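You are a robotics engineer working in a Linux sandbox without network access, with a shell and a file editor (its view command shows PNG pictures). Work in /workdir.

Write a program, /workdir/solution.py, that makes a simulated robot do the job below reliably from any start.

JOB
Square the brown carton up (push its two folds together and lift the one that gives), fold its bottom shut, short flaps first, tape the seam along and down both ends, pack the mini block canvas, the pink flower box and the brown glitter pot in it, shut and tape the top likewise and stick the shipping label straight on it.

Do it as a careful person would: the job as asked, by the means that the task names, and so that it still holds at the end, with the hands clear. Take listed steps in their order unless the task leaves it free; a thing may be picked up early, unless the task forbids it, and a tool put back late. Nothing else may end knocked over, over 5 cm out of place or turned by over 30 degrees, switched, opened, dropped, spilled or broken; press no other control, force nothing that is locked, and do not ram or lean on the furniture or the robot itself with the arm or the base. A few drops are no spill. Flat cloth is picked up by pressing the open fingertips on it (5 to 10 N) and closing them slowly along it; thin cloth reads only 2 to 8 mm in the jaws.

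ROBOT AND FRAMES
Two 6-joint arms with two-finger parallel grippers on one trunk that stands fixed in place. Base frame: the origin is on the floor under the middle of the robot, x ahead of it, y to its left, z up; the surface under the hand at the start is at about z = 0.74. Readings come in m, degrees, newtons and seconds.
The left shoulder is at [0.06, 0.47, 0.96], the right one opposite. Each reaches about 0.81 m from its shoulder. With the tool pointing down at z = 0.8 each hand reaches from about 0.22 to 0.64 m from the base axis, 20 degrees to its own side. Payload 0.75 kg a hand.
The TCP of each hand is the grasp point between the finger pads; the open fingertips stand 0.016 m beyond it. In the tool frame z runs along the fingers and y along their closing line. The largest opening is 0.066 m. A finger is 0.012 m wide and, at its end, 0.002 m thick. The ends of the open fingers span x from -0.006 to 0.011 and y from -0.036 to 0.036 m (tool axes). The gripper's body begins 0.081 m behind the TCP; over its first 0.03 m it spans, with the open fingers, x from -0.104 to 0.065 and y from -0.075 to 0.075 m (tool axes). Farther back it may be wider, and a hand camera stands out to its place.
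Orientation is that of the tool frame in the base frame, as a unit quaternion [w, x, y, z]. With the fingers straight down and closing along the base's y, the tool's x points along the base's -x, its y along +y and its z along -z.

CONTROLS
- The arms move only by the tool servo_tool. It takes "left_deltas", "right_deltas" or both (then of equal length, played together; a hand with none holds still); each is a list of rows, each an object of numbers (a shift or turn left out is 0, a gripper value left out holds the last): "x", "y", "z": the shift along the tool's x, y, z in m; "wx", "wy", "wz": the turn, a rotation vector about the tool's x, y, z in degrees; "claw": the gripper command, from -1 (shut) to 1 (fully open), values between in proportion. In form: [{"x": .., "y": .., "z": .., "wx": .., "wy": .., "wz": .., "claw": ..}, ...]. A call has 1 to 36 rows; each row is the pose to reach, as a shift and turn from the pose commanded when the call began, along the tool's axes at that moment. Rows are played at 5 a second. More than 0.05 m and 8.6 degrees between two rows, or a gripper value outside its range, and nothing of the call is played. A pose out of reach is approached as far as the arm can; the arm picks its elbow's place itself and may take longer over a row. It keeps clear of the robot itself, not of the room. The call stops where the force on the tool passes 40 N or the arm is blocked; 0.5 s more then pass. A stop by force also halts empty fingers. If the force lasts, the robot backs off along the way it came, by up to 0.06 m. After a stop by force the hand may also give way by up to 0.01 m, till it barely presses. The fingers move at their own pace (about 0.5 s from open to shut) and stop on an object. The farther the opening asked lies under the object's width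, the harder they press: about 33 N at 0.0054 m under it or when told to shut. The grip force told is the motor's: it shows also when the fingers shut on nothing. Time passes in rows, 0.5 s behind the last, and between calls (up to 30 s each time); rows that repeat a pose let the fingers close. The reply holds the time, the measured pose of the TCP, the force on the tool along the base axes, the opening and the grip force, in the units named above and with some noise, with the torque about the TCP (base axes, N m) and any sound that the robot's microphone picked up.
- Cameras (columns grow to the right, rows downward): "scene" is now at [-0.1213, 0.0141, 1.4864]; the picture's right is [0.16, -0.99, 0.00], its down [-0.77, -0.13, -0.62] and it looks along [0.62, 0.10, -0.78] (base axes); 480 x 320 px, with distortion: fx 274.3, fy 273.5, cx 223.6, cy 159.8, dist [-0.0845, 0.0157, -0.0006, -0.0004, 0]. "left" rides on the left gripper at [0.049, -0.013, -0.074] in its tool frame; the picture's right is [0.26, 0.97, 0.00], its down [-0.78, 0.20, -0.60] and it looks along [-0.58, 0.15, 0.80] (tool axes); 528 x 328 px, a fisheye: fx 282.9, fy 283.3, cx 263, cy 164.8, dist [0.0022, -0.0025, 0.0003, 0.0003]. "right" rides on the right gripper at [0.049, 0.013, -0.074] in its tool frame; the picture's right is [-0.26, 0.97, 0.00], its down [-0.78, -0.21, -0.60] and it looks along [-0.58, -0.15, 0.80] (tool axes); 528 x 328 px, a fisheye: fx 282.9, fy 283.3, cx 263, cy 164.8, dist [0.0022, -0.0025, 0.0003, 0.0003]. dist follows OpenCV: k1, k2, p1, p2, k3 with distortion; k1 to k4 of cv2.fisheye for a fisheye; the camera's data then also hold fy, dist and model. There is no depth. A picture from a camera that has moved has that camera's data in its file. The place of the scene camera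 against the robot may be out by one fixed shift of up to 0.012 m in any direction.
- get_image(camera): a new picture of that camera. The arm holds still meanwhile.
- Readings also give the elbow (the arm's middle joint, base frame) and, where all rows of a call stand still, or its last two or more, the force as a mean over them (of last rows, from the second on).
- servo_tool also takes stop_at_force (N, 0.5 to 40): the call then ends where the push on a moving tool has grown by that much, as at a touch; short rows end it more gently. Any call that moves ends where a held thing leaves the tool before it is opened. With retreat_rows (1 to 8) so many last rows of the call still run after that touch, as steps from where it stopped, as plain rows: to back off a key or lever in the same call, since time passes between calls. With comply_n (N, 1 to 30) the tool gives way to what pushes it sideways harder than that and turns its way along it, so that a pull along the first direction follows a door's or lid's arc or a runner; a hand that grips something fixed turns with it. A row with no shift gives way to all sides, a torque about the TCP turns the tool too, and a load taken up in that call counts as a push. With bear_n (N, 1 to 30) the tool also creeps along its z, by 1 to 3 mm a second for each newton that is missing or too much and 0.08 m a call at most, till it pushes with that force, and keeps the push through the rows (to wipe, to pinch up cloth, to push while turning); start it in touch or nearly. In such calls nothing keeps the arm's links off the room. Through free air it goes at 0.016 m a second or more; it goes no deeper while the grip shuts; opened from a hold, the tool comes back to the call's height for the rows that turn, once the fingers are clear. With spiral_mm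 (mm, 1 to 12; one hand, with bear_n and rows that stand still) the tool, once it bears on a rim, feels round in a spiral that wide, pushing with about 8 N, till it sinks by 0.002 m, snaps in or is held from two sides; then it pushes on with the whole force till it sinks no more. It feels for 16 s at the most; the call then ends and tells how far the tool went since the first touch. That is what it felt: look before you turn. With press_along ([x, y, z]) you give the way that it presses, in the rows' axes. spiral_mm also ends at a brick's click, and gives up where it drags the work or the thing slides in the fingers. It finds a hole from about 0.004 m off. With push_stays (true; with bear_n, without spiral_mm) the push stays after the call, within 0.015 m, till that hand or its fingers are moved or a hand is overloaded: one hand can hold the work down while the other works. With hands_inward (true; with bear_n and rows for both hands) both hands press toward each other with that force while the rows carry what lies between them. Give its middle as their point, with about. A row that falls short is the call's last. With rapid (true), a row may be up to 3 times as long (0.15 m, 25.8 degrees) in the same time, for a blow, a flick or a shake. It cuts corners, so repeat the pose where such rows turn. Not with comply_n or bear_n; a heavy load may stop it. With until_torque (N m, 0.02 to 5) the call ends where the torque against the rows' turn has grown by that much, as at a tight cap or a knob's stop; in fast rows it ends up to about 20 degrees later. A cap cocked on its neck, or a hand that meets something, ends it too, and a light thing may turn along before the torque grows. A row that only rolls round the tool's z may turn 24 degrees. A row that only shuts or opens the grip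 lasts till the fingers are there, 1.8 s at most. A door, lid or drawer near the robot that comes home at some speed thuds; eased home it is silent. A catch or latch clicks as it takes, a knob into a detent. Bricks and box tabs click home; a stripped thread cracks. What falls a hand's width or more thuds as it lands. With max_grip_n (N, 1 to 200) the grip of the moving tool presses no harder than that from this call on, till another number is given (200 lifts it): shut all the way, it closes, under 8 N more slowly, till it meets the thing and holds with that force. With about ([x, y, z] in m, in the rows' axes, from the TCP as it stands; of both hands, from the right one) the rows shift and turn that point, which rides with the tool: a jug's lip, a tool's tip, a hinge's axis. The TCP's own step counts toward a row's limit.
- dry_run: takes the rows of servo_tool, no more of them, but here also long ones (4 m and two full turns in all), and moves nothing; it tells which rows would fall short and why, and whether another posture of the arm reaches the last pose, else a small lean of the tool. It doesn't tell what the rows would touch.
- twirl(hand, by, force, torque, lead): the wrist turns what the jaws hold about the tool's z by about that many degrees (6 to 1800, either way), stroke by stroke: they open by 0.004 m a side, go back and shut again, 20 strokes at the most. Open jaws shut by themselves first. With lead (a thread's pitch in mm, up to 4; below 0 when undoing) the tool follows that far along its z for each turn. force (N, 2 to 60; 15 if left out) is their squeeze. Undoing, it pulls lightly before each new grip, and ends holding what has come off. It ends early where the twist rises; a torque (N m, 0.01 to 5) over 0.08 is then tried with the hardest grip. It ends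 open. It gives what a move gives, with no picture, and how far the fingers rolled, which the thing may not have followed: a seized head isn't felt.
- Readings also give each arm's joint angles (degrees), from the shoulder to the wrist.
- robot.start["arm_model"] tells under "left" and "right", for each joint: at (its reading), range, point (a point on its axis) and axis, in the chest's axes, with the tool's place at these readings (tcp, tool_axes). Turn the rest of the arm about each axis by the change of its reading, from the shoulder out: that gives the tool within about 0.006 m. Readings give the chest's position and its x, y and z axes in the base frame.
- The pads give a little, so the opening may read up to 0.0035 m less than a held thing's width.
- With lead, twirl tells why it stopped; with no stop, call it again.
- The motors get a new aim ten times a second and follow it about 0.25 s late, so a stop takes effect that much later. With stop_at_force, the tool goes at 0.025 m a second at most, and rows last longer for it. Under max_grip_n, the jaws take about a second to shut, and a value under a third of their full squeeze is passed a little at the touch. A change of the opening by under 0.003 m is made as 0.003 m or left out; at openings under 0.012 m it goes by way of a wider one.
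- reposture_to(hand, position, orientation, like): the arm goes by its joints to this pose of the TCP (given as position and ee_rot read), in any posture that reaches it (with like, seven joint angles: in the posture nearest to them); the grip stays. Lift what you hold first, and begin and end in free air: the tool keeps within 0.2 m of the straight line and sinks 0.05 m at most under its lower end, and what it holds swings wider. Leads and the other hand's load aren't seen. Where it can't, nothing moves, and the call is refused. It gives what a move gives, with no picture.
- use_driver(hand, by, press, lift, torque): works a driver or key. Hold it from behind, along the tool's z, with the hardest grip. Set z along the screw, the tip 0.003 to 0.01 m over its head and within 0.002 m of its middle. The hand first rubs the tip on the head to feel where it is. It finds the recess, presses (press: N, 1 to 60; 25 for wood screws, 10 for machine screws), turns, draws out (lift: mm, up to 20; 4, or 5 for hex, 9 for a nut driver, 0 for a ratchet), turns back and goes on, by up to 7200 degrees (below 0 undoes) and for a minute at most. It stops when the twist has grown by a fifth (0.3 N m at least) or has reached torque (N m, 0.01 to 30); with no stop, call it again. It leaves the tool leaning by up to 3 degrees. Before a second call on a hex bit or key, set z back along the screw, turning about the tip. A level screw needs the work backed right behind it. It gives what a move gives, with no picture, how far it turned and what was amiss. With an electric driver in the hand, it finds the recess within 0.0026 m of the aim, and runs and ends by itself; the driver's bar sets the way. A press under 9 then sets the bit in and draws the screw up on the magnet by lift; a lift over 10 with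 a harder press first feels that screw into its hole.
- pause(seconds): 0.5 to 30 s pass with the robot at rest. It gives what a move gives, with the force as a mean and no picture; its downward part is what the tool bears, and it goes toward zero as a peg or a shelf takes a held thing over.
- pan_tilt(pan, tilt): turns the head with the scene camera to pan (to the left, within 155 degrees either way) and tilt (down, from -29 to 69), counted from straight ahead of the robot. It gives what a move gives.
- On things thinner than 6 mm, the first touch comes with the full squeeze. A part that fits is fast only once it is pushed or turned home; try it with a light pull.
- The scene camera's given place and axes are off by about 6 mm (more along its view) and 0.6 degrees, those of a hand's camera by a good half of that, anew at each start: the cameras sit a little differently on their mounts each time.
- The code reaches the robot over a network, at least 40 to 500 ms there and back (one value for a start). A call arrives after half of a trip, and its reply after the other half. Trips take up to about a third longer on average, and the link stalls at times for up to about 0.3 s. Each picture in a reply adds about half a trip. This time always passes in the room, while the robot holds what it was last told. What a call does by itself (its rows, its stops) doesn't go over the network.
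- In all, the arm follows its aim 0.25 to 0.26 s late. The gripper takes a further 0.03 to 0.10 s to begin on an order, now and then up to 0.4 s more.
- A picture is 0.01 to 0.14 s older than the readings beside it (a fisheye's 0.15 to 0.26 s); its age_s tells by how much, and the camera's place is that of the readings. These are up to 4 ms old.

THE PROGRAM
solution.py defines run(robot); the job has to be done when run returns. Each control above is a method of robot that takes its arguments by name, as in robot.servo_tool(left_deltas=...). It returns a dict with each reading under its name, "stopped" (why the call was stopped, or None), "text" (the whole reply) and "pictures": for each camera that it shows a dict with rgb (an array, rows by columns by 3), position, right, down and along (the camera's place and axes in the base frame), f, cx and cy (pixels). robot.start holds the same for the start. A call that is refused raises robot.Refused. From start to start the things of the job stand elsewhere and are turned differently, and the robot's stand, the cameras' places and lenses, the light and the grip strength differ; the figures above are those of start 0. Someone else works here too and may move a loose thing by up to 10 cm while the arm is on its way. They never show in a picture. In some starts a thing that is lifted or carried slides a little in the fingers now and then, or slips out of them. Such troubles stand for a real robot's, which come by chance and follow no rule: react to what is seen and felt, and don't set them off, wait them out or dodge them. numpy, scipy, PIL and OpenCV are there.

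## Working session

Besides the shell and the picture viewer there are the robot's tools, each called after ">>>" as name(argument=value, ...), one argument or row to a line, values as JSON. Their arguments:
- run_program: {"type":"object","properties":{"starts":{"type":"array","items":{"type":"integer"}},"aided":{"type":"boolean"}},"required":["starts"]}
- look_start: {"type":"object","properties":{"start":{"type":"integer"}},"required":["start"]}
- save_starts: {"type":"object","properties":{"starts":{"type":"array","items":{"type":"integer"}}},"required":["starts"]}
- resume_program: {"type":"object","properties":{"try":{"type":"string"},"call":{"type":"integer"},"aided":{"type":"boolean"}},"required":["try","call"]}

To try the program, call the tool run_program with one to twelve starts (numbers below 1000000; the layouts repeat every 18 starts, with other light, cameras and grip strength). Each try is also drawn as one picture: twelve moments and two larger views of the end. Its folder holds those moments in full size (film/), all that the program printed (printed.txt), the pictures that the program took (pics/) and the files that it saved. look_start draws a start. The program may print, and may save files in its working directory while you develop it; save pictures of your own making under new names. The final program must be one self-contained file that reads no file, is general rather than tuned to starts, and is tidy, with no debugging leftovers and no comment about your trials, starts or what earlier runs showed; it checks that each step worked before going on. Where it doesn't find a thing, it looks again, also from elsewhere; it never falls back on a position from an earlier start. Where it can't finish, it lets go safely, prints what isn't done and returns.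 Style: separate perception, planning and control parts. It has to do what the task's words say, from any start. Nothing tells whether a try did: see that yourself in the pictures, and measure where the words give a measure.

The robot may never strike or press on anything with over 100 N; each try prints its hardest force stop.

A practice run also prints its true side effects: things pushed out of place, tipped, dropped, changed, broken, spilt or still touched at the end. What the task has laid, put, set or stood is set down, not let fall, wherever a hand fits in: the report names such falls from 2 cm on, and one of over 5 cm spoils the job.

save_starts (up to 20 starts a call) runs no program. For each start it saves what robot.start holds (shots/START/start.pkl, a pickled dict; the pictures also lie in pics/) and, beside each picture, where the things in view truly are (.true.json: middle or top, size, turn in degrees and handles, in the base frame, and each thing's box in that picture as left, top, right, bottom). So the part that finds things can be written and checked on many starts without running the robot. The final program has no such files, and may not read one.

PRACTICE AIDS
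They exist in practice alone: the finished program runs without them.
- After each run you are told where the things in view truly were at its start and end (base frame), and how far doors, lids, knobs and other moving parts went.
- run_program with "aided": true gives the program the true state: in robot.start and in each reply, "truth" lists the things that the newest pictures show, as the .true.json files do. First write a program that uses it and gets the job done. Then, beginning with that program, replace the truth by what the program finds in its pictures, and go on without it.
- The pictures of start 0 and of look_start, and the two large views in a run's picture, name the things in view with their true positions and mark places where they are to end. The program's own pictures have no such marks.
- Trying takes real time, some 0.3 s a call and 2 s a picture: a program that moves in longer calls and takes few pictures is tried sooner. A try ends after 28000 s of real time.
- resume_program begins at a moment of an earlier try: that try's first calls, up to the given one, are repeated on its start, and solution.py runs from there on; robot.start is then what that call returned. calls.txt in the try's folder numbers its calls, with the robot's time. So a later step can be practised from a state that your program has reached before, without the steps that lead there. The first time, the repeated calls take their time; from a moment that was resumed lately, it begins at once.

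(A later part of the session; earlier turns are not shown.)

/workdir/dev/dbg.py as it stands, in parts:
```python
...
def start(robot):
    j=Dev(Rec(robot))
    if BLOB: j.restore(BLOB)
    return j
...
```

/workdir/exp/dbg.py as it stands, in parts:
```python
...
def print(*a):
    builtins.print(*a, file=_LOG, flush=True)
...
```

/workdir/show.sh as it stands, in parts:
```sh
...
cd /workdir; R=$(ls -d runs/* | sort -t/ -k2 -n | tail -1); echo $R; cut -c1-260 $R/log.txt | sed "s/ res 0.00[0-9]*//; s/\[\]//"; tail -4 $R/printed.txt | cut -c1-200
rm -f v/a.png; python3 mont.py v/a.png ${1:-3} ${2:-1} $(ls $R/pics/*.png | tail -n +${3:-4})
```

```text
truly, at the start (base frame, m): brown carton middle [0.435, -0.09, 0.742], turned -90.0 degrees; mini block canvas middle [0.448, 0.184, 0.757], turned 164.0 degrees; brown carton inside top [0.385, -0.09, 0.823], turned -90.0 degrees; pink flower box middle [0.35, 0.2, 0.757], turned -94.0 degrees; brown glitter pot middle [0.315, 0.11, 0.76], turned 0.0 degrees; shipping label middle [0.545, 0.175, 0.815], turned -90.0 degrees; brown carton left bottom flap middle [0.343, -0.06, 0.748], turned to 0.0 degrees (shut 90.0, open 0.0); brown carton front bottom flap middle [0.339, -0.09, 0.742], turned to 0.0 degrees (shut 90.0, open 0.0); brown carton left wall middle [0.435, -0.06, 0.748], turned to 2.0 degrees (shut 90.0, open 0.0); brown carton back bottom flap middle [0.339, -0.25, 0.751], turned to 0.0 degrees (shut 90.0, open 0.0); brown carton back wall middle [0.435, -0.25, 0.751], turned to 178.0 degrees (shut 90.0, open 0.0); brown carton left top flap middle [0.527, -0.06, 0.748], turned to 0.0 degrees (shut 90.0, open 0.0); brown carton front top flap middle [0.531, -0.09, 0.742], turned to 0.0 degrees (shut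 90.0, open 0.0); brown carton back top flap middle [0.531, -0.25, 0.751], turned to 0.0 degrees (shut 90.0, open 0.0); label feeder middle [0.571, 0.175, 0.777], turned -90.0 degrees; carton leaflet middle [0.759, -0.17, 0.873], turned -90.0 degrees
truly, at the end (base frame, m): brown carton middle [0.466, -0.16, 0.797], turned -69.0 degrees; shipping label middle [0.364, -0.198, 0.855], turned -157.0 degrees; red tape gun middle [0.464, -0.512, 0.769], turned 7.0 degrees; brown carton right top flap middle [0.416, -0.26, 0.844], turned to 96.8 degrees (shut 90.0, open 0.0); brown carton right wall middle [0.432, -0.297, 0.797], turned to 87.6 degrees (shut 90.0, open 0.0); brown carton back top flap middle [0.354, -0.211, 0.853], turned to 90.4 degrees (shut 90.0, open 0.0); brown carton back wall middle [0.317, -0.226, 0.797], turned to 92.4 degrees (shut 90.0, open 0.0); label feeder middle [0.571, 0.175, 0.777], turned -90.0 degrees; brown carton front top flap middle [0.429, -0.175, 0.853], turned to 90.4 degrees (shut 90.0, open 0.0); brown carton left top flap middle [0.367, -0.126, 0.844], turned to 96.6 degrees (shut 90.0, open 0.0); brown carton left wall middle [0.351, -0.089, 0.797], turned to 87.6 degrees (shut 90.0, open 0.0)
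truly, parts that move: brown carton left bottom flap turns from 90 (shut) to 0 (open) degrees: 0 at the start, 0 to 168.7 on the way, 89.8 at the end; brown carton front bottom flap turns from 90 (shut) to 0 (open) degrees: 0 at the start, 0 to 90.5 on the way, 90 at the end; brown carton left wall turns from 90 (shut) to 0 (open) degrees: 2 at the start, 2 to 135 on the way, 87.6 at the end; brown carton back bottom flap turns from 90 (shut) to 0 (open) degrees: 0 at the start, 0 to 90.4 on the way, 90.1 at the end; brown carton back wall turns from 90 (shut) to 0 (open) degrees: 178 at the start, 45 to 178 on the way, 92.4 at the end; brown carton left top flap turns from 90 (shut) to 0 (open) degrees: 0 at the start, 0 to 169 on the way, 96.6 at the end; brown carton front top flap turns from 90 (shut) to 0 (open) degrees: 0 at the start, -1.8 to 90.4 on the way, 90.4 at the end; brown carton back top flap turns from 90 (shut) to 0 (open) degrees: 0 at the start, -1.8 to 90.5 on the way, 90.4 at the end
The job is done.

start 216: the program ran to its end; ended at 1268 s after 657 calls; force stops 0; side effects: none; picture: runs/137_start216/film.png
truly, at the start (base frame, m): brown carton middle [0.422, -0.118, 0.742], turned -86.0 degrees; mini block canvas middle [0.333, 0.07, 0.757], turned -72.0 degrees; brown carton inside top [0.373, -0.122, 0.823], turned -86.0 degrees; pink flower box middle [0.364, 0.203, 0.757], turned -141.0 degrees; brown glitter pot middle [0.497, 0.037, 0.76], turned -91.0 degrees; shipping label middle [0.49, 0.184, 0.815], turned -94.0 degrees; label feeder middle [0.516, 0.183, 0.777], turned -94.0 degrees; brown carton left bottom flap middle [0.328, -0.095, 0.748], turned to 0.0 degrees (shut 90.0, open 0.0);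 brown carton front bottom flap middle [0.326, -0.125, 0.742], turned to 0.0 degrees (shut 90.0, open 0.0); brown carton back bottom flap middle [0.339, -0.285, 0.751], turned to 0.0 degrees (shut 90.0, open 0.0); brown carton left wall middle [0.42, -0.088, 0.748], turned to 2.0 degrees (shut 90.0, open 0.0); brown carton back wall middle [0.435, -0.277, 0.751], turned to 178.0 degrees (shut 90.0, open 0.0); brown carton left top flap middle [0.512, -0.081, 0.748], turned to 0.0 degrees (shut 90.0, open 0.0); brown carton front top flap middle [0.519, -0.111, 0.742], turned to 0.0 degrees (shut 90.0, open 0.0); brown carton back top flap middle [0.531, -0.27, 0.751], turned to 0.0 degrees (shut 90.0, open 0.0)
truly, at the end (base frame, m): brown carton middle [0.463, -0.173, 0.797], turned -68.0 degrees; shipping label middle [0.354, -0.215, 0.855], turned -158.0 degrees; brown carton right top flap middle [0.413, -0.273, 0.845], turned to 95.6 degrees (shut 90.0, open 0.0); brown carton right wall middle [0.429, -0.31, 0.797], turned to 87.6 degrees (shut 90.0, open 0.0); brown carton back top flap middle [0.351, -0.224, 0.853], turned to 90.4 degrees (shut 90.0, open 0.0); label feeder middle [0.516, 0.183, 0.777], turned -94.0 degrees; red tape gun middle [0.529, -0.47, 0.769], turned -5.0 degrees; brown carton back wall middle [0.313, -0.239, 0.797], turned to 92.4 degrees (shut 90.0, open 0.0); brown carton front top flap middle [0.425, -0.187, 0.853], turned to 90.4 degrees (shut 90.0, open 0.0); brown carton left top flap middle [0.363, -0.139, 0.844], turned to 96.6 degrees (shut 90.0, open 0.0); brown carton left wall middle [0.347, -0.102, 0.797], turned to 87.6 degrees (shut 90.0, open 0.0)
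truly, parts that move: brown carton left bottom flap turns from 90 (shut) to 0 (open) degrees: 0 at the start, 0 to 164.6 on the way, 89.7 at the end; brown carton front bottom flap turns from 90 (shut) to 0 (open) degrees: 0 at the start, -0.7 to 90.4 on the way, 90.1 at the end; brown carton back bottom flap turns from 90 (shut) to 0 (open) degrees: 0 at the start, -1 to 90.5 on the way, 90.1 at the end; brown carton left wall turns from 90 (shut) to 0 (open) degrees: 2 at the start, 2 to 135 on the way, 87.6 at the end; brown carton back wall turns from 90 (shut) to 0 (open) degrees: 178 at the start, 45 to 178 on the way, 92.4 at the end; brown carton left top flap turns from 90 (shut) to 0 (open) degrees: 0 at the start, 0 to 165.5 on the way, 96.6 at the end; brown carton front top flap turns from 90 (shut) to 0 (open) degrees: 0 at the start, -0.7 to 90.5 on the way, 90.4 at the end; brown carton back top flap turns from 90 (shut) to 0 (open) degrees: 0 at the start, -1.8 to 90.4 on the way, 90.4 at the end
The job is done.

start 217: the program ran to its end; ended at 1339 s after 683 calls; force stops 0; side effects: none; picture: runs/137_start217/film.png
truly, at the start (base frame, m): mini block canvas middle [0.299, 0.066, 0.757], turned -100.0 degrees; brown carton inside top [0.363, -0.119, 0.823], turned -94.0 degrees; pink flower box middle [0.326, 0.215, 0.757], turned 162.0 degrees; brown glitter pot middle [0.41, 0.093, 0.76], turned -63.0 degrees; shipping label middle [0.556, 0.092, 0.815], turned -69.0 degrees; brown carton left bottom flap middle [0.323, -0.086, 0.748], turned to 0.0 degrees (shut 90.0, open 0.0); brown carton front bottom flap middle [0.317, -0.116, 0.742], turned to 0.0 degrees (shut 90.0, open 0.0); brown carton left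 wall middle [0.415, -0.092, 0.748], turned to 2.0 degrees (shut 90.0, open 0.0); brown carton back bottom flap middle [0.306, -0.275, 0.751], turned to 0.0 degrees (shut 90.0, open 0.0); brown carton back wall middle [0.402, -0.282, 0.751], turned to 178.0 degrees (shut 90.0, open 0.0); brown carton left top flap middle [0.507, -0.099, 0.748], turned to 0.0 degrees (shut 90.0, open 0.0); brown carton front top flap middle [0.509, -0.129, 0.742], turned to 0.0 degrees (shut 90.0, open 0.0); brown carton back top flap middle [0.498, -0.289, 0.751], turned to 0.0 degrees (shut 90.0, open 0.0); carton leaflet middle [0.666, -0.206, 0.873], turned -90.0 degrees; label feeder middle [0.58, 0.102, 0.777], turned -69.0 degrees
truly, at the end (base frame, m): brown carton middle [0.459, -0.171, 0.797], turned -68.0 degrees; shipping label middle [0.351, -0.211, 0.855], turned -159.0 degrees; red tape gun middle [0.411, -0.526, 0.769], turned 7.0 degrees; brown carton right top flap middle [0.41, -0.272, 0.844], turned to 96.8 degrees (shut 90.0, open 0.0); brown carton right wall middle [0.426, -0.309, 0.797], turned to 87.6 degrees (shut 90.0, open 0.0); brown carton back top flap middle [0.347, -0.224, 0.853], turned to 90.4 degrees (shut 90.0, open 0.0); brown carton back wall middle [0.31, -0.239, 0.797], turned to 92.4 degrees (shut 90.0, open 0.0); brown carton front top flap middle [0.421, -0.187, 0.853], turned to 90.4 degrees (shut 90.0, open 0.0); brown carton left top flap middle [0.359, -0.138, 0.843], turned to 98.0 degrees (shut 90.0, open 0.0); label feeder middle [0.58, 0.102, 0.777], turned -69.0 degrees
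truly, parts that move: brown carton left bottom flap turns from 90 (shut) to 0 (open) degrees: 0 at the start, 0 to 169.4 on the way, 89.7 at the end; brown carton front bottom flap turns from 90 (shut) to 0 (open) degrees: 0 at the start, 0 to 90.5 on the way, 90 at the end; brown carton left wall turns from 90 (shut) to 0 (open) degrees: 2 at the start, 2 to 135 on the way, 87.6 at the end; brown carton back bottom flap turns from 90 (shut) to 0 (open) degrees: 0 at the start, -0.5 to 90.5 on the way, 90 at the end; brown carton back wall turns from 90 (shut) to 0 (open) degrees: 178 at the start, 45 to 178 on the way, 92.4 at the end; brown carton left top flap turns from 90 (shut) to 0 (open) degrees: 0 at the start, 0 to 170 on the way, 98 at the end; brown carton front top flap turns from 90 (shut) to 0 (open) degrees: 0 at the start, -0.7 to 90.5 on the way, 90.4 at the end; brown carton back top flap turns from 90 (shut) to 0 (open) degrees: 0 at the start, -1.8 to 90.5 on the way, 90.4 at the end
The job is done.

start 218: the program ran to its end; ended at 1994 s after 870 calls; force stops 0; side effects: none; picture: runs/137_start218/film.png
truly, at the start (base frame, m): brown carton middle [0.442, -0.074, 0.742], turned -91.0 degrees; mini block canvas middle [0.443, 0.182, 0.757], turned -56.0 degrees; brown carton inside top [0.392, -0.073, 0.823], turned -91.0 degrees; pink flower box middle [0.431, 0.28, 0.757], turned 92.0 degrees; brown glitter pot middle [0.541, 0.116, 0.76], turned 159.0 degrees; shipping label middle [0.549, 0.256, 0.815], turned -94.0 degrees; brown carton front bottom flap middle [0.346, -0.072, 0.742], turned to 0.0 degrees (shut 90.0, open 0.0); brown carton left bottom flap middle [0.35, -0.042, 0.748], turned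 to 0.0 degrees (shut 90.0, open 0.0); brown carton back bottom flap middle [0.342, -0.232, 0.751], turned to 0.0 degrees (shut 90.0, open 0.0); brown carton left wall middle [0.442, -0.044, 0.748], turned to 2.0 degrees (shut 90.0, open 0.0); brown carton back wall middle [0.439, -0.234, 0.751], turned to 178.0 degrees (shut 90.0, open 0.0); label feeder middle [0.575, 0.254, 0.777], turned -94.0 degrees; brown carton left top flap middle [0.535, -0.046, 0.748], turned to 0.0 degrees (shut 90.0, open 0.0); brown carton front top flap middle [0.538, -0.076, 0.742], turned to 0.0 degrees (shut 90.0, open 0.0); brown carton back top flap middle [0.535, -0.236, 0.751], turned to 0.0 degrees (shut 90.0, open 0.0); carton leaflet middle [0.715, -0.061, 0.873], turned -95.0 degrees
truly, at the end (base frame, m): brown carton middle [0.465, -0.171, 0.797], turned -67.0 degrees; shipping label middle [0.36, -0.22, 0.855], turned -156.0 degrees; brown carton right top flap middle [0.417, -0.272, 0.844], turned to 96.7 degrees (shut 90.0, open 0.0); brown carton right wall middle [0.434, -0.309, 0.797], turned to 87.8 degrees (shut 90.0, open 0.0); brown carton back top flap middle [0.354, -0.224, 0.853], turned to 90.3 degrees (shut 90.0, open 0.0); brown carton back wall middle [0.316, -0.24, 0.797], turned to 92.2 degrees (shut 90.0, open 0.0); red tape gun middle [0.532, -0.428, 0.769], turned 1.0 degrees; label feeder middle [0.575, 0.254, 0.777], turned -94.0 degrees; brown carton front top flap middle [0.428, -0.187, 0.853], turned to 90.4 degrees (shut 90.0, open 0.0); brown carton left top flap middle [0.365, -0.139, 0.844], turned to 97.7 degrees (shut 90.0, open 0.0)
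truly, parts that move: brown carton front bottom flap turns from 90 (shut) to 0 (open) degrees: 0 at the start, 0 to 90.5 on the way, 90 at the end; brown carton left bottom flap turns from 90 (shut) to 0 (open) degrees: 0 at the start, 0 to 160.9 on the way, 89.7 at the end; brown carton back bottom flap turns from 90 (shut) to 0 (open) degrees: 0 at the start, 0 to 90.4 on the way, 90 at the end; brown carton left wall turns from 90 (shut) to 0 (open) degrees: 2 at the start, 2 to 135 on the way, 87.8 at the end; brown carton back wall turns from 90 (shut) to 0 (open) degrees: 178 at the start, 45 to 178 on the way, 92.2 at the end; brown carton left top flap turns from 90 (shut) to 0 (open) degrees: 0 at the start, 0 to 161.3 on the way, 97.7 at the end; brown carton front top flap turns from 90 (shut) to 0 (open) degrees: 0 at the start, -1.5 to 90.5 on the way, 90.4 at the end; brown carton back top flap turns from 90 (shut) to 0 (open) degrees: 0 at the start, -1.8 to 90.5 on the way, 90.3 at the end
The job is done.

start 219: the program ran to its end; ended at 1654 s after 839 calls; force stops 0; side effects: none; picture: runs/137_start219/film.png
truly, at the start (base frame, m): brown carton middle [0.385, -0.14, 0.742], turned -90.0 degrees; mini block canvas middle [0.3, 0.05, 0.757], turned -87.0 degrees; brown carton inside top [0.335, -0.14, 0.823], turned -90.0 degrees; pink flower box middle [0.321, 0.221, 0.757], turned 178.0 degrees; brown glitter pot middle [0.404, 0.107, 0.76], turned -8.0 degrees; shipping label middle [0.495, 0.125, 0.815], turned -90.0 degrees; label feeder middle [0.521, 0.125, 0.777], turned -90.0 degrees; brown carton left bottom flap middle [0.293, -0.11, 0.748], turned to 0.0 degrees (shut 90.0, open 0.0); brown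 carton front bottom flap middle [0.289, -0.14, 0.742], turned to 0.0 degrees (shut 90.0, open 0.0); brown carton left wall middle [0.385, -0.11, 0.748], turned to 2.0 degrees (shut 90.0, open 0.0); brown carton back bottom flap middle [0.289, -0.3, 0.751], turned to 0.0 degrees (shut 90.0, open 0.0); brown carton back wall middle [0.385, -0.3, 0.751], turned to 178.0 degrees (shut 90.0, open 0.0); brown carton left top flap middle [0.477, -0.11, 0.748], turned to 0.0 degrees (shut 90.0, open 0.0); brown carton front top flap middle [0.481, -0.14, 0.742], turned to 0.0 degrees (shut 90.0, open 0.0); brown carton back top flap middle [0.481, -0.3, 0.751], turned to 0.0 degrees (shut 90.0, open 0.0); carton leaflet middle [0.709, -0.22, 0.873], turned -90.0 degrees
truly, at the end (base frame, m): brown carton middle [0.461, -0.172, 0.797], turned -67.0 degrees; shipping label middle [0.361, -0.213, 0.855], turned -157.0 degrees; red tape gun middle [0.415, -0.563, 0.769], turned 9.0 degrees; brown carton right top flap middle [0.413, -0.272, 0.846], turned to 93.8 degrees (shut 90.0, open 0.0); brown carton right wall middle [0.429, -0.309, 0.797], turned to 87.7 degrees (shut 90.0, open 0.0); brown carton back top flap middle [0.35, -0.225, 0.853], turned to 90.3 degrees (shut 90.0, open 0.0); brown carton back wall middle [0.312, -0.24, 0.797], turned to 92.3 degrees (shut 90.0, open 0.0); label feeder middle [0.521, 0.125, 0.777], turned -90.0 degrees; brown carton front top flap middle [0.423, -0.187, 0.853], turned to 90.4 degrees (shut 90.0, open 0.0); brown carton left top flap middle [0.361, -0.14, 0.846], turned to 94.1 degrees (shut 90.0, open 0.0)
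truly, parts that move: brown carton left bottom flap turns from 90 (shut) to 0 (open) degrees: 0 at the start, 0 to 164.2 on the way, 89.7 at the end; brown carton front bottom flap turns from 90 (shut) to 0 (open) degrees: 0 at the start, -0.3 to 90.4 on the way, 90 at the end; brown carton left wall turns from 90 (shut) to 0 (open) degrees: 2 at the start, 2 to 135 on the way, 87.7 at the end; brown carton back bottom flap turns from 90 (shut) to 0 (open) degrees: 0 at the start, -1.1 to 90.4 on the way, 90 at the end; brown carton back wall turns from 90 (shut) to 0 (open) degrees: 178 at the start, 45 to 178 on the way, 92.3 at the end; brown carton left top flap turns from 90 (shut) to 0 (open) degrees: 0 at the start, 0 to 162.9 on the way, 94.1 at the end; brown carton front top flap turns from 90 (shut) to 0 (open) degrees: 0 at the start, -0.9 to 90.4 on the way, 90.4 at the end; brown carton back top flap turns from 90 (shut) to 0 (open) degrees: 0 at the start, -1.9 to 90.4 on the way, 90.3 at the end
The job is done.

start 220: the program ran to its end; ended at 1184 s after 643 calls; force stops 0; side effects: none; picture: runs/137_start220/film.png
truly, at the start (base frame, m): brown carton middle [0.485, -0.19, 0.742], turned -90.0 degrees; mini block canvas middle [0.368, -0.006, 0.757], turned -172.0 degrees; brown carton inside top [0.435, -0.19, 0.823], turned -90.0 degrees; pink flower box middle [0.5, 0.171, 0.757], turned -3.0 degrees; brown glitter pot middle [0.449, -0.041, 0.76], turned 13.0 degrees; shipping label middle [0.595, 0.075, 0.815], turned -90.0 degrees; brown carton back wall middle [0.485, -0.35, 0.751], turned to 178.0 degrees (shut 90.0, open 0.0); brown carton back bottom flap middle [0.389, -0.35, 0.751], turned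 to 0.0 degrees (shut 90.0, open 0.0); brown carton back top flap middle [0.581, -0.35, 0.751], turned to 0.0 degrees (shut 90.0, open 0.0); brown carton front bottom flap middle [0.389, -0.19, 0.742], turned to 0.0 degrees (shut 90.0, open 0.0); brown carton left wall middle [0.485, -0.16, 0.748], turned to 2.0 degrees (shut 90.0, open 0.0); brown carton left bottom flap middle [0.393, -0.16, 0.748], turned to 0.0 degrees (shut 90.0, open 0.0); red tape gun middle [0.514, -0.611, 0.769], turned 10.0 degrees; brown carton front top flap middle [0.581, -0.19, 0.742], turned to 0.0 degrees (shut 90.0, open 0.0); brown carton left top flap middle [0.577, -0.16, 0.748], turned to 0.0 degrees (shut 90.0, open 0.0); label feeder middle [0.621, 0.075, 0.777], turned -90.0 degrees
truly, at the end (base frame, m): brown carton middle [0.466, -0.172, 0.797], turned -68.0 degrees; shipping label middle [0.358, -0.212, 0.855], turned -157.0 degrees; brown carton right top flap middle [0.417, -0.273, 0.846], turned to 93.7 degrees (shut 90.0, open 0.0); brown carton right wall middle [0.434, -0.31, 0.797], turned to 87.6 degrees (shut 90.0, open 0.0); brown carton back top flap middle [0.355, -0.225, 0.853], turned to 90.3 degrees (shut 90.0, open 0.0); brown carton back wall middle [0.317, -0.24, 0.797], turned to 92.4 degrees (shut 90.0, open 0.0); red tape gun middle [0.519, -0.606, 0.769], turned 5.0 degrees; brown carton front top flap middle [0.428, -0.188, 0.853], turned to 90.4 degrees (shut 90.0, open 0.0); brown carton left top flap middle [0.366, -0.14, 0.845], turned to 95.4 degrees (shut 90.0, open 0.0); label feeder middle [0.621, 0.075, 0.777], turned -90.0 degrees; brown carton left wall middle [0.349, -0.103, 0.797], turned to 87.6 degrees (shut 90.0, open 0.0)
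truly, parts that move: brown carton back wall turns from 90 (shut) to 0 (open) degrees: 178 at the start, 45 to 178 on the way, 92.4 at the end; brown carton back bottom flap turns from 90 (shut) to 0 (open) degrees: 0 at the start, -1.4 to 90.4 on the way, 90.1 at the end; brown carton back top flap turns from 90 (shut) to 0 (open) degrees: 0 at the start, -1.9 to 90.4 on the way, 90.3 at the end; brown carton front bottom flap turns from 90 (shut) to 0 (open) degrees: 0 at the start, -0.4 to 90.4 on the way, 90.1 at the end; brown carton left wall turns from 90 (shut) to 0 (open) degrees: 2 at the start, 2 to 135 on the way, 87.6 at the end; brown carton left bottom flap turns from 90 (shut) to 0 (open) degrees: 0 at the start, 0 to 163.7 on the way, 89.8 at the end; brown carton front top flap turns from 90 (shut) to 0 (open) degrees: 0 at the start, -0.3 to 90.4 on the way, 90.4 at the end; brown carton left top flap turns from 90 (shut) to 0 (open) degrees: 0 at the start, 0 to 166.2 on the way, 95.4 at the end
The job is done.

start 221: the program ran to its end; ended at 1271 s after 662 calls; force stops 0; side effects: none; picture: runs/137_start221/film.png
truly, at the start (base frame, m): mini block canvas middle [0.339, 0.051, 0.757], turned -9.0 degrees; brown carton inside top [0.344, -0.128, 0.823], turned -96.0 degrees; pink flower box middle [0.368, 0.184, 0.757], turned 142.0 degrees; brown glitter pot middle [0.496, 0.029, 0.76], turned 166.0 degrees; shipping label middle [0.578, 0.177, 0.815], turned -83.0 degrees; brown carton left bottom flap middle [0.305, -0.094, 0.748], turned to 0.0 degrees (shut 90.0, open 0.0); brown carton front bottom flap middle [0.298, -0.123, 0.742], turned to 0.0 degrees (shut 90.0, open 0.0); brown carton left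 wall middle [0.397, -0.103, 0.748], turned to 2.0 degrees (shut 90.0, open 0.0); brown carton back bottom flap middle [0.281, -0.282, 0.751], turned to 0.0 degrees (shut 90.0, open 0.0); brown carton back wall middle [0.377, -0.292, 0.751], turned to 178.0 degrees (shut 90.0, open 0.0); brown carton left top flap middle [0.489, -0.112, 0.748], turned to 0.0 degrees (shut 90.0, open 0.0); brown carton front top flap middle [0.489, -0.143, 0.742], turned to 0.0 degrees (shut 90.0, open 0.0); brown carton back top flap middle [0.473, -0.302, 0.751], turned to 0.0 degrees (shut 90.0, open 0.0); carton leaflet middle [0.691, -0.123, 0.873], turned -90.0 degrees
truly, at the end (base frame, m): brown carton middle [0.46, -0.161, 0.797], turned -69.0 degrees; shipping label middle [0.349, -0.201, 0.855], turned -158.0 degrees; red tape gun middle [0.456, -0.486, 0.769], turned 14.0 degrees; brown carton right top flap middle [0.409, -0.26, 0.845], turned to 95.2 degrees (shut 90.0, open 0.0); brown carton right wall middle [0.425, -0.297, 0.797], turned to 87.7 degrees (shut 90.0, open 0.0); brown carton back top flap middle [0.348, -0.211, 0.853], turned to 90.4 degrees (shut 90.0, open 0.0); brown carton back wall middle [0.31, -0.225, 0.797], turned to 92.3 degrees (shut 90.0, open 0.0); brown carton front top flap middle [0.422, -0.175, 0.853], turned to 90.4 degrees (shut 90.0, open 0.0); label feeder middle [0.604, 0.18, 0.777], turned -83.0 degrees; brown carton left top flap middle [0.36, -0.126, 0.845], turned to 96.5 degrees (shut 90.0, open 0.0); brown carton left wall middle [0.344, -0.089, 0.797], turned to 87.7 degrees (shut 90.0, open 0.0)
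truly, parts that move: brown carton left bottom flap turns from 90 (shut) to 0 (open) degrees: 0 at the start, 0 to 164.4 on the way, 89.7 at the end; brown carton front bottom flap turns from 90 (shut) to 0 (open) degrees: 0 at the start, 0 to 90.5 on the way, 90 at the end; brown carton left wall turns from 90 (shut) to 0 (open) degrees: 2 at the start, 2 to 135 on the way, 87.7 at the end; brown carton back bottom flap turns from 90 (shut) to 0 (open) degrees: 0 at the start, 0 to 90.4 on the way, 90.1 at the end; brown carton back wall turns from 90 (shut) to 0 (open) degrees: 178 at the start, 45 to 178 on the way, 92.3 at the end; brown carton left top flap turns from 90 (shut) to 0 (open) degrees: 0 at the start, 0 to 163.6 on the way, 96.5 at the end; brown carton front top flap turns from 90 (shut) to 0 (open) degrees: 0 at the start, -0.6 to 90.5 on the way, 90.4 at the end; brown carton back top flap turns from 90 (shut) to 0 (open) degrees: 0 at the start, -1.8 to 90.4 on the way, 90.4 at the end
The job is done.

start 222: the program ran to its end; ended at 1166 s after 627 calls; force stops 0; side effects: none; picture: runs/137_start222/film.png
truly, at the start (base frame, m): brown carton middle [0.375, -0.004, 0.742], turned -90.0 degrees; mini block canvas middle [0.35, 0.185, 0.757], turned 127.0 degrees; brown carton inside top [0.326, -0.004, 0.823], turned -90.0 degrees; pink flower box middle [0.322, 0.303, 0.757], turned -160.0 degrees; brown glitter pot middle [0.572, 0.075, 0.76], turned 75.0 degrees; shipping label middle [0.581, 0.219, 0.815], turned -87.0 degrees; brown carton back wall middle [0.377, -0.164, 0.751], turned to 178.0 degrees (shut 90.0, open 0.0); brown carton back bottom flap middle [0.28, -0.164, 0.751], turned to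 0.0 degrees (shut 90.0, open 0.0); brown carton front bottom flap middle [0.279, -0.004, 0.742], turned to 0.0 degrees (shut 90.0, open 0.0); brown carton left wall middle [0.375, 0.026, 0.748], turned to 2.0 degrees (shut 90.0, open 0.0); brown carton left bottom flap middle [0.283, 0.026, 0.748], turned to 0.0 degrees (shut 90.0, open 0.0); brown carton back top flap middle [0.473, -0.163, 0.751], turned to 0.0 degrees (shut 90.0, open 0.0); brown carton front top flap middle [0.472, -0.003, 0.742], turned to 0.0 degrees (shut 90.0, open 0.0); brown carton left top flap middle [0.468, 0.027, 0.748], turned to 0.0 degrees (shut 90.0, open 0.0); label feeder middle [0.607, 0.22, 0.777], turned -87.0 degrees; red tape gun middle [0.472, -0.401, 0.769], turned 4.0 degrees
truly, at the end (base frame, m): brown carton middle [0.459, -0.177, 0.797], turned -69.0 degrees; shipping label middle [0.351, -0.217, 0.855], turned -159.0 degrees; brown carton right top flap middle [0.407, -0.276, 0.844], turned to 96.6 degrees (shut 90.0, open 0.0); brown carton right wall middle [0.423, -0.314, 0.797], turned to 87.6 degrees (shut 90.0, open 0.0); brown carton back top flap middle [0.346, -0.227, 0.853], turned to 90.4 degrees (shut 90.0, open 0.0); red tape gun middle [0.468, -0.407, 0.769], turned 1.0 degrees; brown carton back wall middle [0.308, -0.241, 0.797], turned to 92.4 degrees (shut 90.0, open 0.0); brown carton front top flap middle [0.421, -0.192, 0.853], turned to 90.4 degrees (shut 90.0, open 0.0); label feeder middle [0.607, 0.22, 0.777], turned -87.0 degrees; brown carton left top flap middle [0.36, -0.142, 0.845], turned to 96.4 degrees (shut 90.0, open 0.0)
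truly, parts that move: brown carton back wall turns from 90 (shut) to 0 (open) degrees: 178 at the start, 45 to 178 on the way, 92.4 at the end; brown carton back bottom flap turns from 90 (shut) to 0 (open) degrees: 0 at the start, -1.1 to 90.4 on the way, 90.1 at the end; brown carton front bottom flap turns from 90 (shut) to 0 (open) degrees: 0 at the start, -0.3 to 90.4 on the way, 90 at the end; brown carton left wall turns from 90 (shut) to 0 (open) degrees: 2 at the start, 2 to 135 on the way, 87.6 at the end; brown carton left bottom flap turns from 90 (shut) to 0 (open) degrees: 0 at the start, 0 to 164.3 on the way, 89.7 at the end; brown carton back top flap turns from 90 (shut) to 0 (open) degrees: 0 at the start, -1.8 to 90.5 on the way, 90.4 at the end; brown carton front top flap turns from 90 (shut) to 0 (open) degrees: 0 at the start, -0.3 to 90.4 on the way, 90.4 at the end; brown carton left top flap turns from 90 (shut) to 0 (open) degrees: 0 at the start, 0 to 164.6 on the way, 96.4 at the end
The job is done.

start 228: the program ran to its end; ended at 1331 s after 673 calls; force stops 0; side effects: none; picture: runs/137_start228/film.png
truly, at the start (base frame, m): mini block canvas middle [0.37, -0.049, 0.757], turned 175.0 degrees; brown carton inside top [0.493, -0.186, 0.823], turned -101.0 degrees; pink flower box middle [0.458, 0.131, 0.757], turned -13.0 degrees; brown glitter pot middle [0.517, -0.001, 0.76], turned -61.0 degrees; shipping label middle [0.627, 0.058, 0.815], turned -76.0 degrees; brown carton back bottom flap middle [0.416, -0.334, 0.751], turned to 0.0 degrees (shut 90.0, open 0.0); brown carton front bottom flap middle [0.447, -0.177, 0.742], turned to 0.0 degrees (shut 90.0, open 0.0); brown carton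 left bottom flap middle [0.457, -0.149, 0.748], turned to 0.0 degrees (shut 90.0, open 0.0); brown carton back wall middle [0.511, -0.353, 0.751], turned to 178.0 degrees (shut 90.0, open 0.0); brown carton left wall middle [0.547, -0.166, 0.748], turned to 2.0 degrees (shut 90.0, open 0.0); brown carton back top flap middle [0.605, -0.372, 0.751], turned to 0.0 degrees (shut 90.0, open 0.0); brown carton left top flap middle [0.638, -0.184, 0.748], turned to 0.0 degrees (shut 90.0, open 0.0); brown carton front top flap middle [0.636, -0.215, 0.742], turned to 0.0 degrees (shut 90.0, open 0.0); red tape gun middle [0.524, -0.553, 0.769], turned 24.0 degrees
truly, at the end (base frame, m): brown carton middle [0.463, -0.181, 0.797], turned -68.0 degrees; shipping label middle [0.352, -0.22, 0.855], turned -160.0 degrees; brown carton right top flap middle [0.413, -0.281, 0.845], turned to 95.2 degrees (shut 90.0, open 0.0); brown carton right wall middle [0.43, -0.318, 0.797], turned to 88.2 degrees (shut 90.0, open 0.0); brown carton back top flap middle [0.35, -0.232, 0.853], turned to 90.4 degrees (shut 90.0, open 0.0); brown carton back wall middle [0.313, -0.247, 0.797], turned to 91.8 degrees (shut 90.0, open 0.0); red tape gun middle [0.528, -0.551, 0.769], turned 23.0 degrees; brown carton front top flap middle [0.425, -0.197, 0.853], turned to 90.4 degrees (shut 90.0, open 0.0); brown carton left top flap middle [0.362, -0.148, 0.845], turned to 95.8 degrees (shut 90.0, open 0.0)
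truly, parts that move: brown carton back bottom flap turns from 90 (shut) to 0 (open) degrees: 0 at the start, -0.1 to 90.5 on the way, 90.1 at the end; brown carton front bottom flap turns from 90 (shut) to 0 (open) degrees: 0 at the start, 0 to 90.6 on the way, 90 at the end; brown carton left bottom flap turns from 90 (shut) to 0 (open) degrees: 0 at the start, 0 to 160.1 on the way, 89.7 at the end; brown carton back wall turns from 90 (shut) to 0 (open) degrees: 178 at the start, 45 to 178 on the way, 91.8 at the end; brown carton left wall turns from 90 (shut) to 0 (open) degrees: 2 at the start, 2 to 135 on the way, 88.2 at the end; brown carton back top flap turns from 90 (shut) to 0 (open) degrees: 0 at the start, -1.9 to 90.5 on the way, 90.4 at the end; brown carton left top flap turns from 90 (shut) to 0 (open) degrees: 0 at the start, 0 to 163.9 on the way, 95.8 at the end; brown carton front top flap turns from 90 (shut) to 0 (open) degrees: 0 at the start, -0.7 to 90.5 on the way, 90.4 at the end
The job is done.
```

```bash
cd /workdir; cat pg.py; ls runs/137_start213/pics | grep png | wc -l; ls runs/137_start213/pics | grep png | tail -22 | tr '\n' ' '; head -c 900 runs/137_start213/calls.txt; echo; tail -n 5 runs/137_start213/calls.txt | cut -c1-300; ls runs/137_start213 runs/137_start213/film
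```

```text
"""pg.py scale cols RUN:n[,n] ... -> v/a.png from pics/"""
import sys,glob,cv2,numpy as np
sc,cols=float(sys.argv[1]),int(sys.argv[2]); ims=[]
for a in sys.argv[3:]:
    run,ns=a.split(':')
    for n in ns.split(','):
        for f in sorted(glob.glob(f'runs/{run}/pics/{int(n):03d}_*.png')):
            im=cv2.resize(cv2.imread(f),(int(528*sc),int(328*sc)),interpolation=cv2.INTER_AREA)
            ims.append(cv2.putText(im,f'{run[9:]} {n}',(2,12),0,.4,(0,255,255),1))
ims+=[ims[0]*0]*(-len(ims)%cols)
cv2.imwrite('v/a.png',np.vstack([np.hstack(ims[i:i+cols]) for i in range(0,len(ims),cols)]))
177
549_scene.png 550_right.png 561_right.png 563_right.png 565_scene.png 567_right.png 576_right.png 593_scene.png 600_scene.png 601_scene.png 602_scene.png 604_left.png 608_right.png 611_scene.png 612_scene.png 613_scene.png 615_scene.png 620_scene.png 621_scene.png 624_scene.png 641_scene.png 642_scene.png 1 1.3 s pan_tilt
2 3.7 s servo_tool
3 6.9 s servo_tool
4 7.2 s get_image
5 7.7 s get_image
6 8.2 s get_image
7 11.1 s servo_tool
8 11.4 s get_image
9 16.0 s servo_tool
10 16.3 s get_image
11 20.4 s servo_tool
12 22.9 s servo_tool
13 23.2 s get_image
14 28.3 s servo_tool
15 31.1 s servo_tool
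16 31.4 s get_image
17 35.4 s servo_tool
18 37.6 s servo_tool
19 38.0 s get_image
20 41.3 s servo_tool
21 41.6 s get_image
22 45.4 s servo_tool
23 45.7 s get_image
24 51.7 s servo_tool
25 52.0 s get_image
26 56.2 s servo_tool
27 59.0 s servo_tool
28 62.3 s servo_tool
29 62.6 s get_image
30 65.2 s servo_tool
31 65.5 s get_image
32 68.5 s servo_tool
33 68.8 s get_image
34 73.0 s servo_tool
35 74.4 s servo_tool
36 74.8 s get_image
37 77.5 s servo_tool
38 77.8 s get_image
39 81.2 s servo_tool
40 81.5 s get_image
41 84.9 s servo_tool
42 85.2 s get_image
43 89.6 s servo_tool
44 89.9 s get_image
45 93.9 s se
607 1298.1 s servo_tool
608 1299.9 s servo_tool
609 1304.2 s servo_tool
610 1304.5 s get_image
611 1305.0 s get_image
runs/137_start213:
calls.txt
film
film.png
pics
printed.txt
solution.py

runs/137_start213/film:
00_0s.png
01_436s.png
02_709s.png
03_859s.png
04_939s.png
05_989s.png
06_1062s.png
07_1128s.png
08_1211s.png
09_1230s.png
10_1248s.png
11_1305s.png
```

```bash
cd /workdir && cat > t_fin.py <<'E'
"""t_fin.py NNN: picture sequence analysis of final runs; writes v/tails.png, v/ends.png"""
import sys,glob,re,cv2,numpy as np
rows=[];ends=[]
for d in sorted(glob.glob(f'runs/{sys.argv[1]}_start*')):
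    P=sorted((int(f.split('/')[-1].split('_')[0]),f.split('_')[-1][0],f) for f in glob.glob(d+'/pics/*.png'))
    s=''.join(p[1] for p in P)
    T=[m.start() for m in re.finditer('(?=sslr)',s) if P[m.start()+3][0]-P[m.start()+1][0]<12 and P[m.start()][0]>150]
    print(d[5:],[(P[i+2][0],P[i+3][0]) for i in T],s[20:].replace('ssss','S').replace('SS','Z') if len(sys.argv)>2 else '')
    def im(f,t):
        return cv2.putText(cv2.resize(cv2.imread(f),(264,164),interpolation=cv2.INTER_AREA),t,(2,12),0,.4,(0,255,255),1)
    for i in T: rows.append(np.hstack([im(P[i+k][2],f'{d[14:]} {P[i+k][0]}') for k in (2,3)]))
    e=cv2.imread(P[-1][2]); ends.append(cv2.putText(cv2.resize(e[95:215,165:335],None,fx=2,fy=2,interpolation=cv2.INTER_CUBIC),d[14:],(2,14),0,.5,(0,0,255),1))
def sheet(ims,cols,f):
    ims=ims+[ims[0]*0]*(-len(ims)%cols); cv2.imwrite(f,np.vstack([np.hstack(ims[i:i+cols]) for i in range(0,len(ims),cols)]))
sheet(rows,3,'v/tails.png'); sheet(ends,4,'v/ends.png')
E
python3 t_fin.py 137 v
```

```text
137_start212 [(355, 359), (689, 693), (774, 778)] llZslZZZZZZZsssrsrssrrrsrrSlrZZslsrssrssslsrssrsslsrssrZZZssrsrssrrrsrrrrrSlrSsrsrssrrrsrrSlrZs
137_start213 [(311, 315), (604, 608)] llZslZZZZZsrsrssrrrsrrSlrZSlsrssrssslsrssrsslsrssrZZZssrsrssrrrsrrSlrZs
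137_start214 [(326, 330), (625, 629)] llZslslZZZZZsrsrssrrrsrrSlrZSlsrssrssslsrssrsslsrssrZZZssrsrssrrrsrrSlrZs
137_start215 [(303, 307), (644, 648)] llZZZZZZsrsrssrrrsrrSlrZZslSrSslsrssrssslsrssrsslsrssrZZZssrsrssrrrsrrSlrZs
137_start216 [(334, 338), (651, 655)] llZslZZZZZsrsrssrrrsrrsssrsrSlrZZslsrssrssslsrssrsslsrssrZZZssrsrssrrrsrrSlrZs
137_start217 [(337, 341), (450, 453), (677, 681)] llZslslslZZZZZsrsrssrrrsrrSlrZZslsrssrssslsslrssrsslsrssrZZZssrsrssrrrrsrrrSlrZs
137_start218 [(317, 321), (655, 659), (761, 765), (867, 871)] llZZZZZZSsrsrssrrrsrrSlrZZslsrssrssslsrssrsslsrssrZZZssrsrssrrrsrrrrrSlrSsrsrssrrrsrrrrrSlrSsrsrssrrrsrrrrrSlrZs
137_start219 [(329, 333), (414, 418), (750, 754), (835, 839)] llZslslZZZZSssrsrssrrrrsrrSlrSsrsrssrrrsrrSlrZZslsrssrssslsrssrsslsrssrZZZssrsrssrrrsrrrrrSlrSsrsrssrrrsrrSlrZs
137_start220 [(324, 328), (638, 642)] llZslslZZZZZsrsrssrrrsrrSlrZZslsrssrssslsrssrsslsrssrZZZssrsrssrrrsrrSlrZs
137_start221 [(338, 342), (658, 662)] llZslZZZZZsrsrssrrrsrrrrrSlrZZslsrssrssslsrssrsslsrssrZZZssrsrssrrrsrrSlrZs
137_start222 [(306, 310), (622, 626)] llSsrsrZZZZZrsrssrrrsrrSlrZZslsrssrssslsrssrsslsrssrZZZssrsrssrrrsrrSlrZs
137_start228 [(351, 355), (668, 672)] llZslslZZZZZZSrsrssrrrsrrSlrZZslsrssrssslsrssrsslsrssrZZZssrsrssrrrsrrSlrZs
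```

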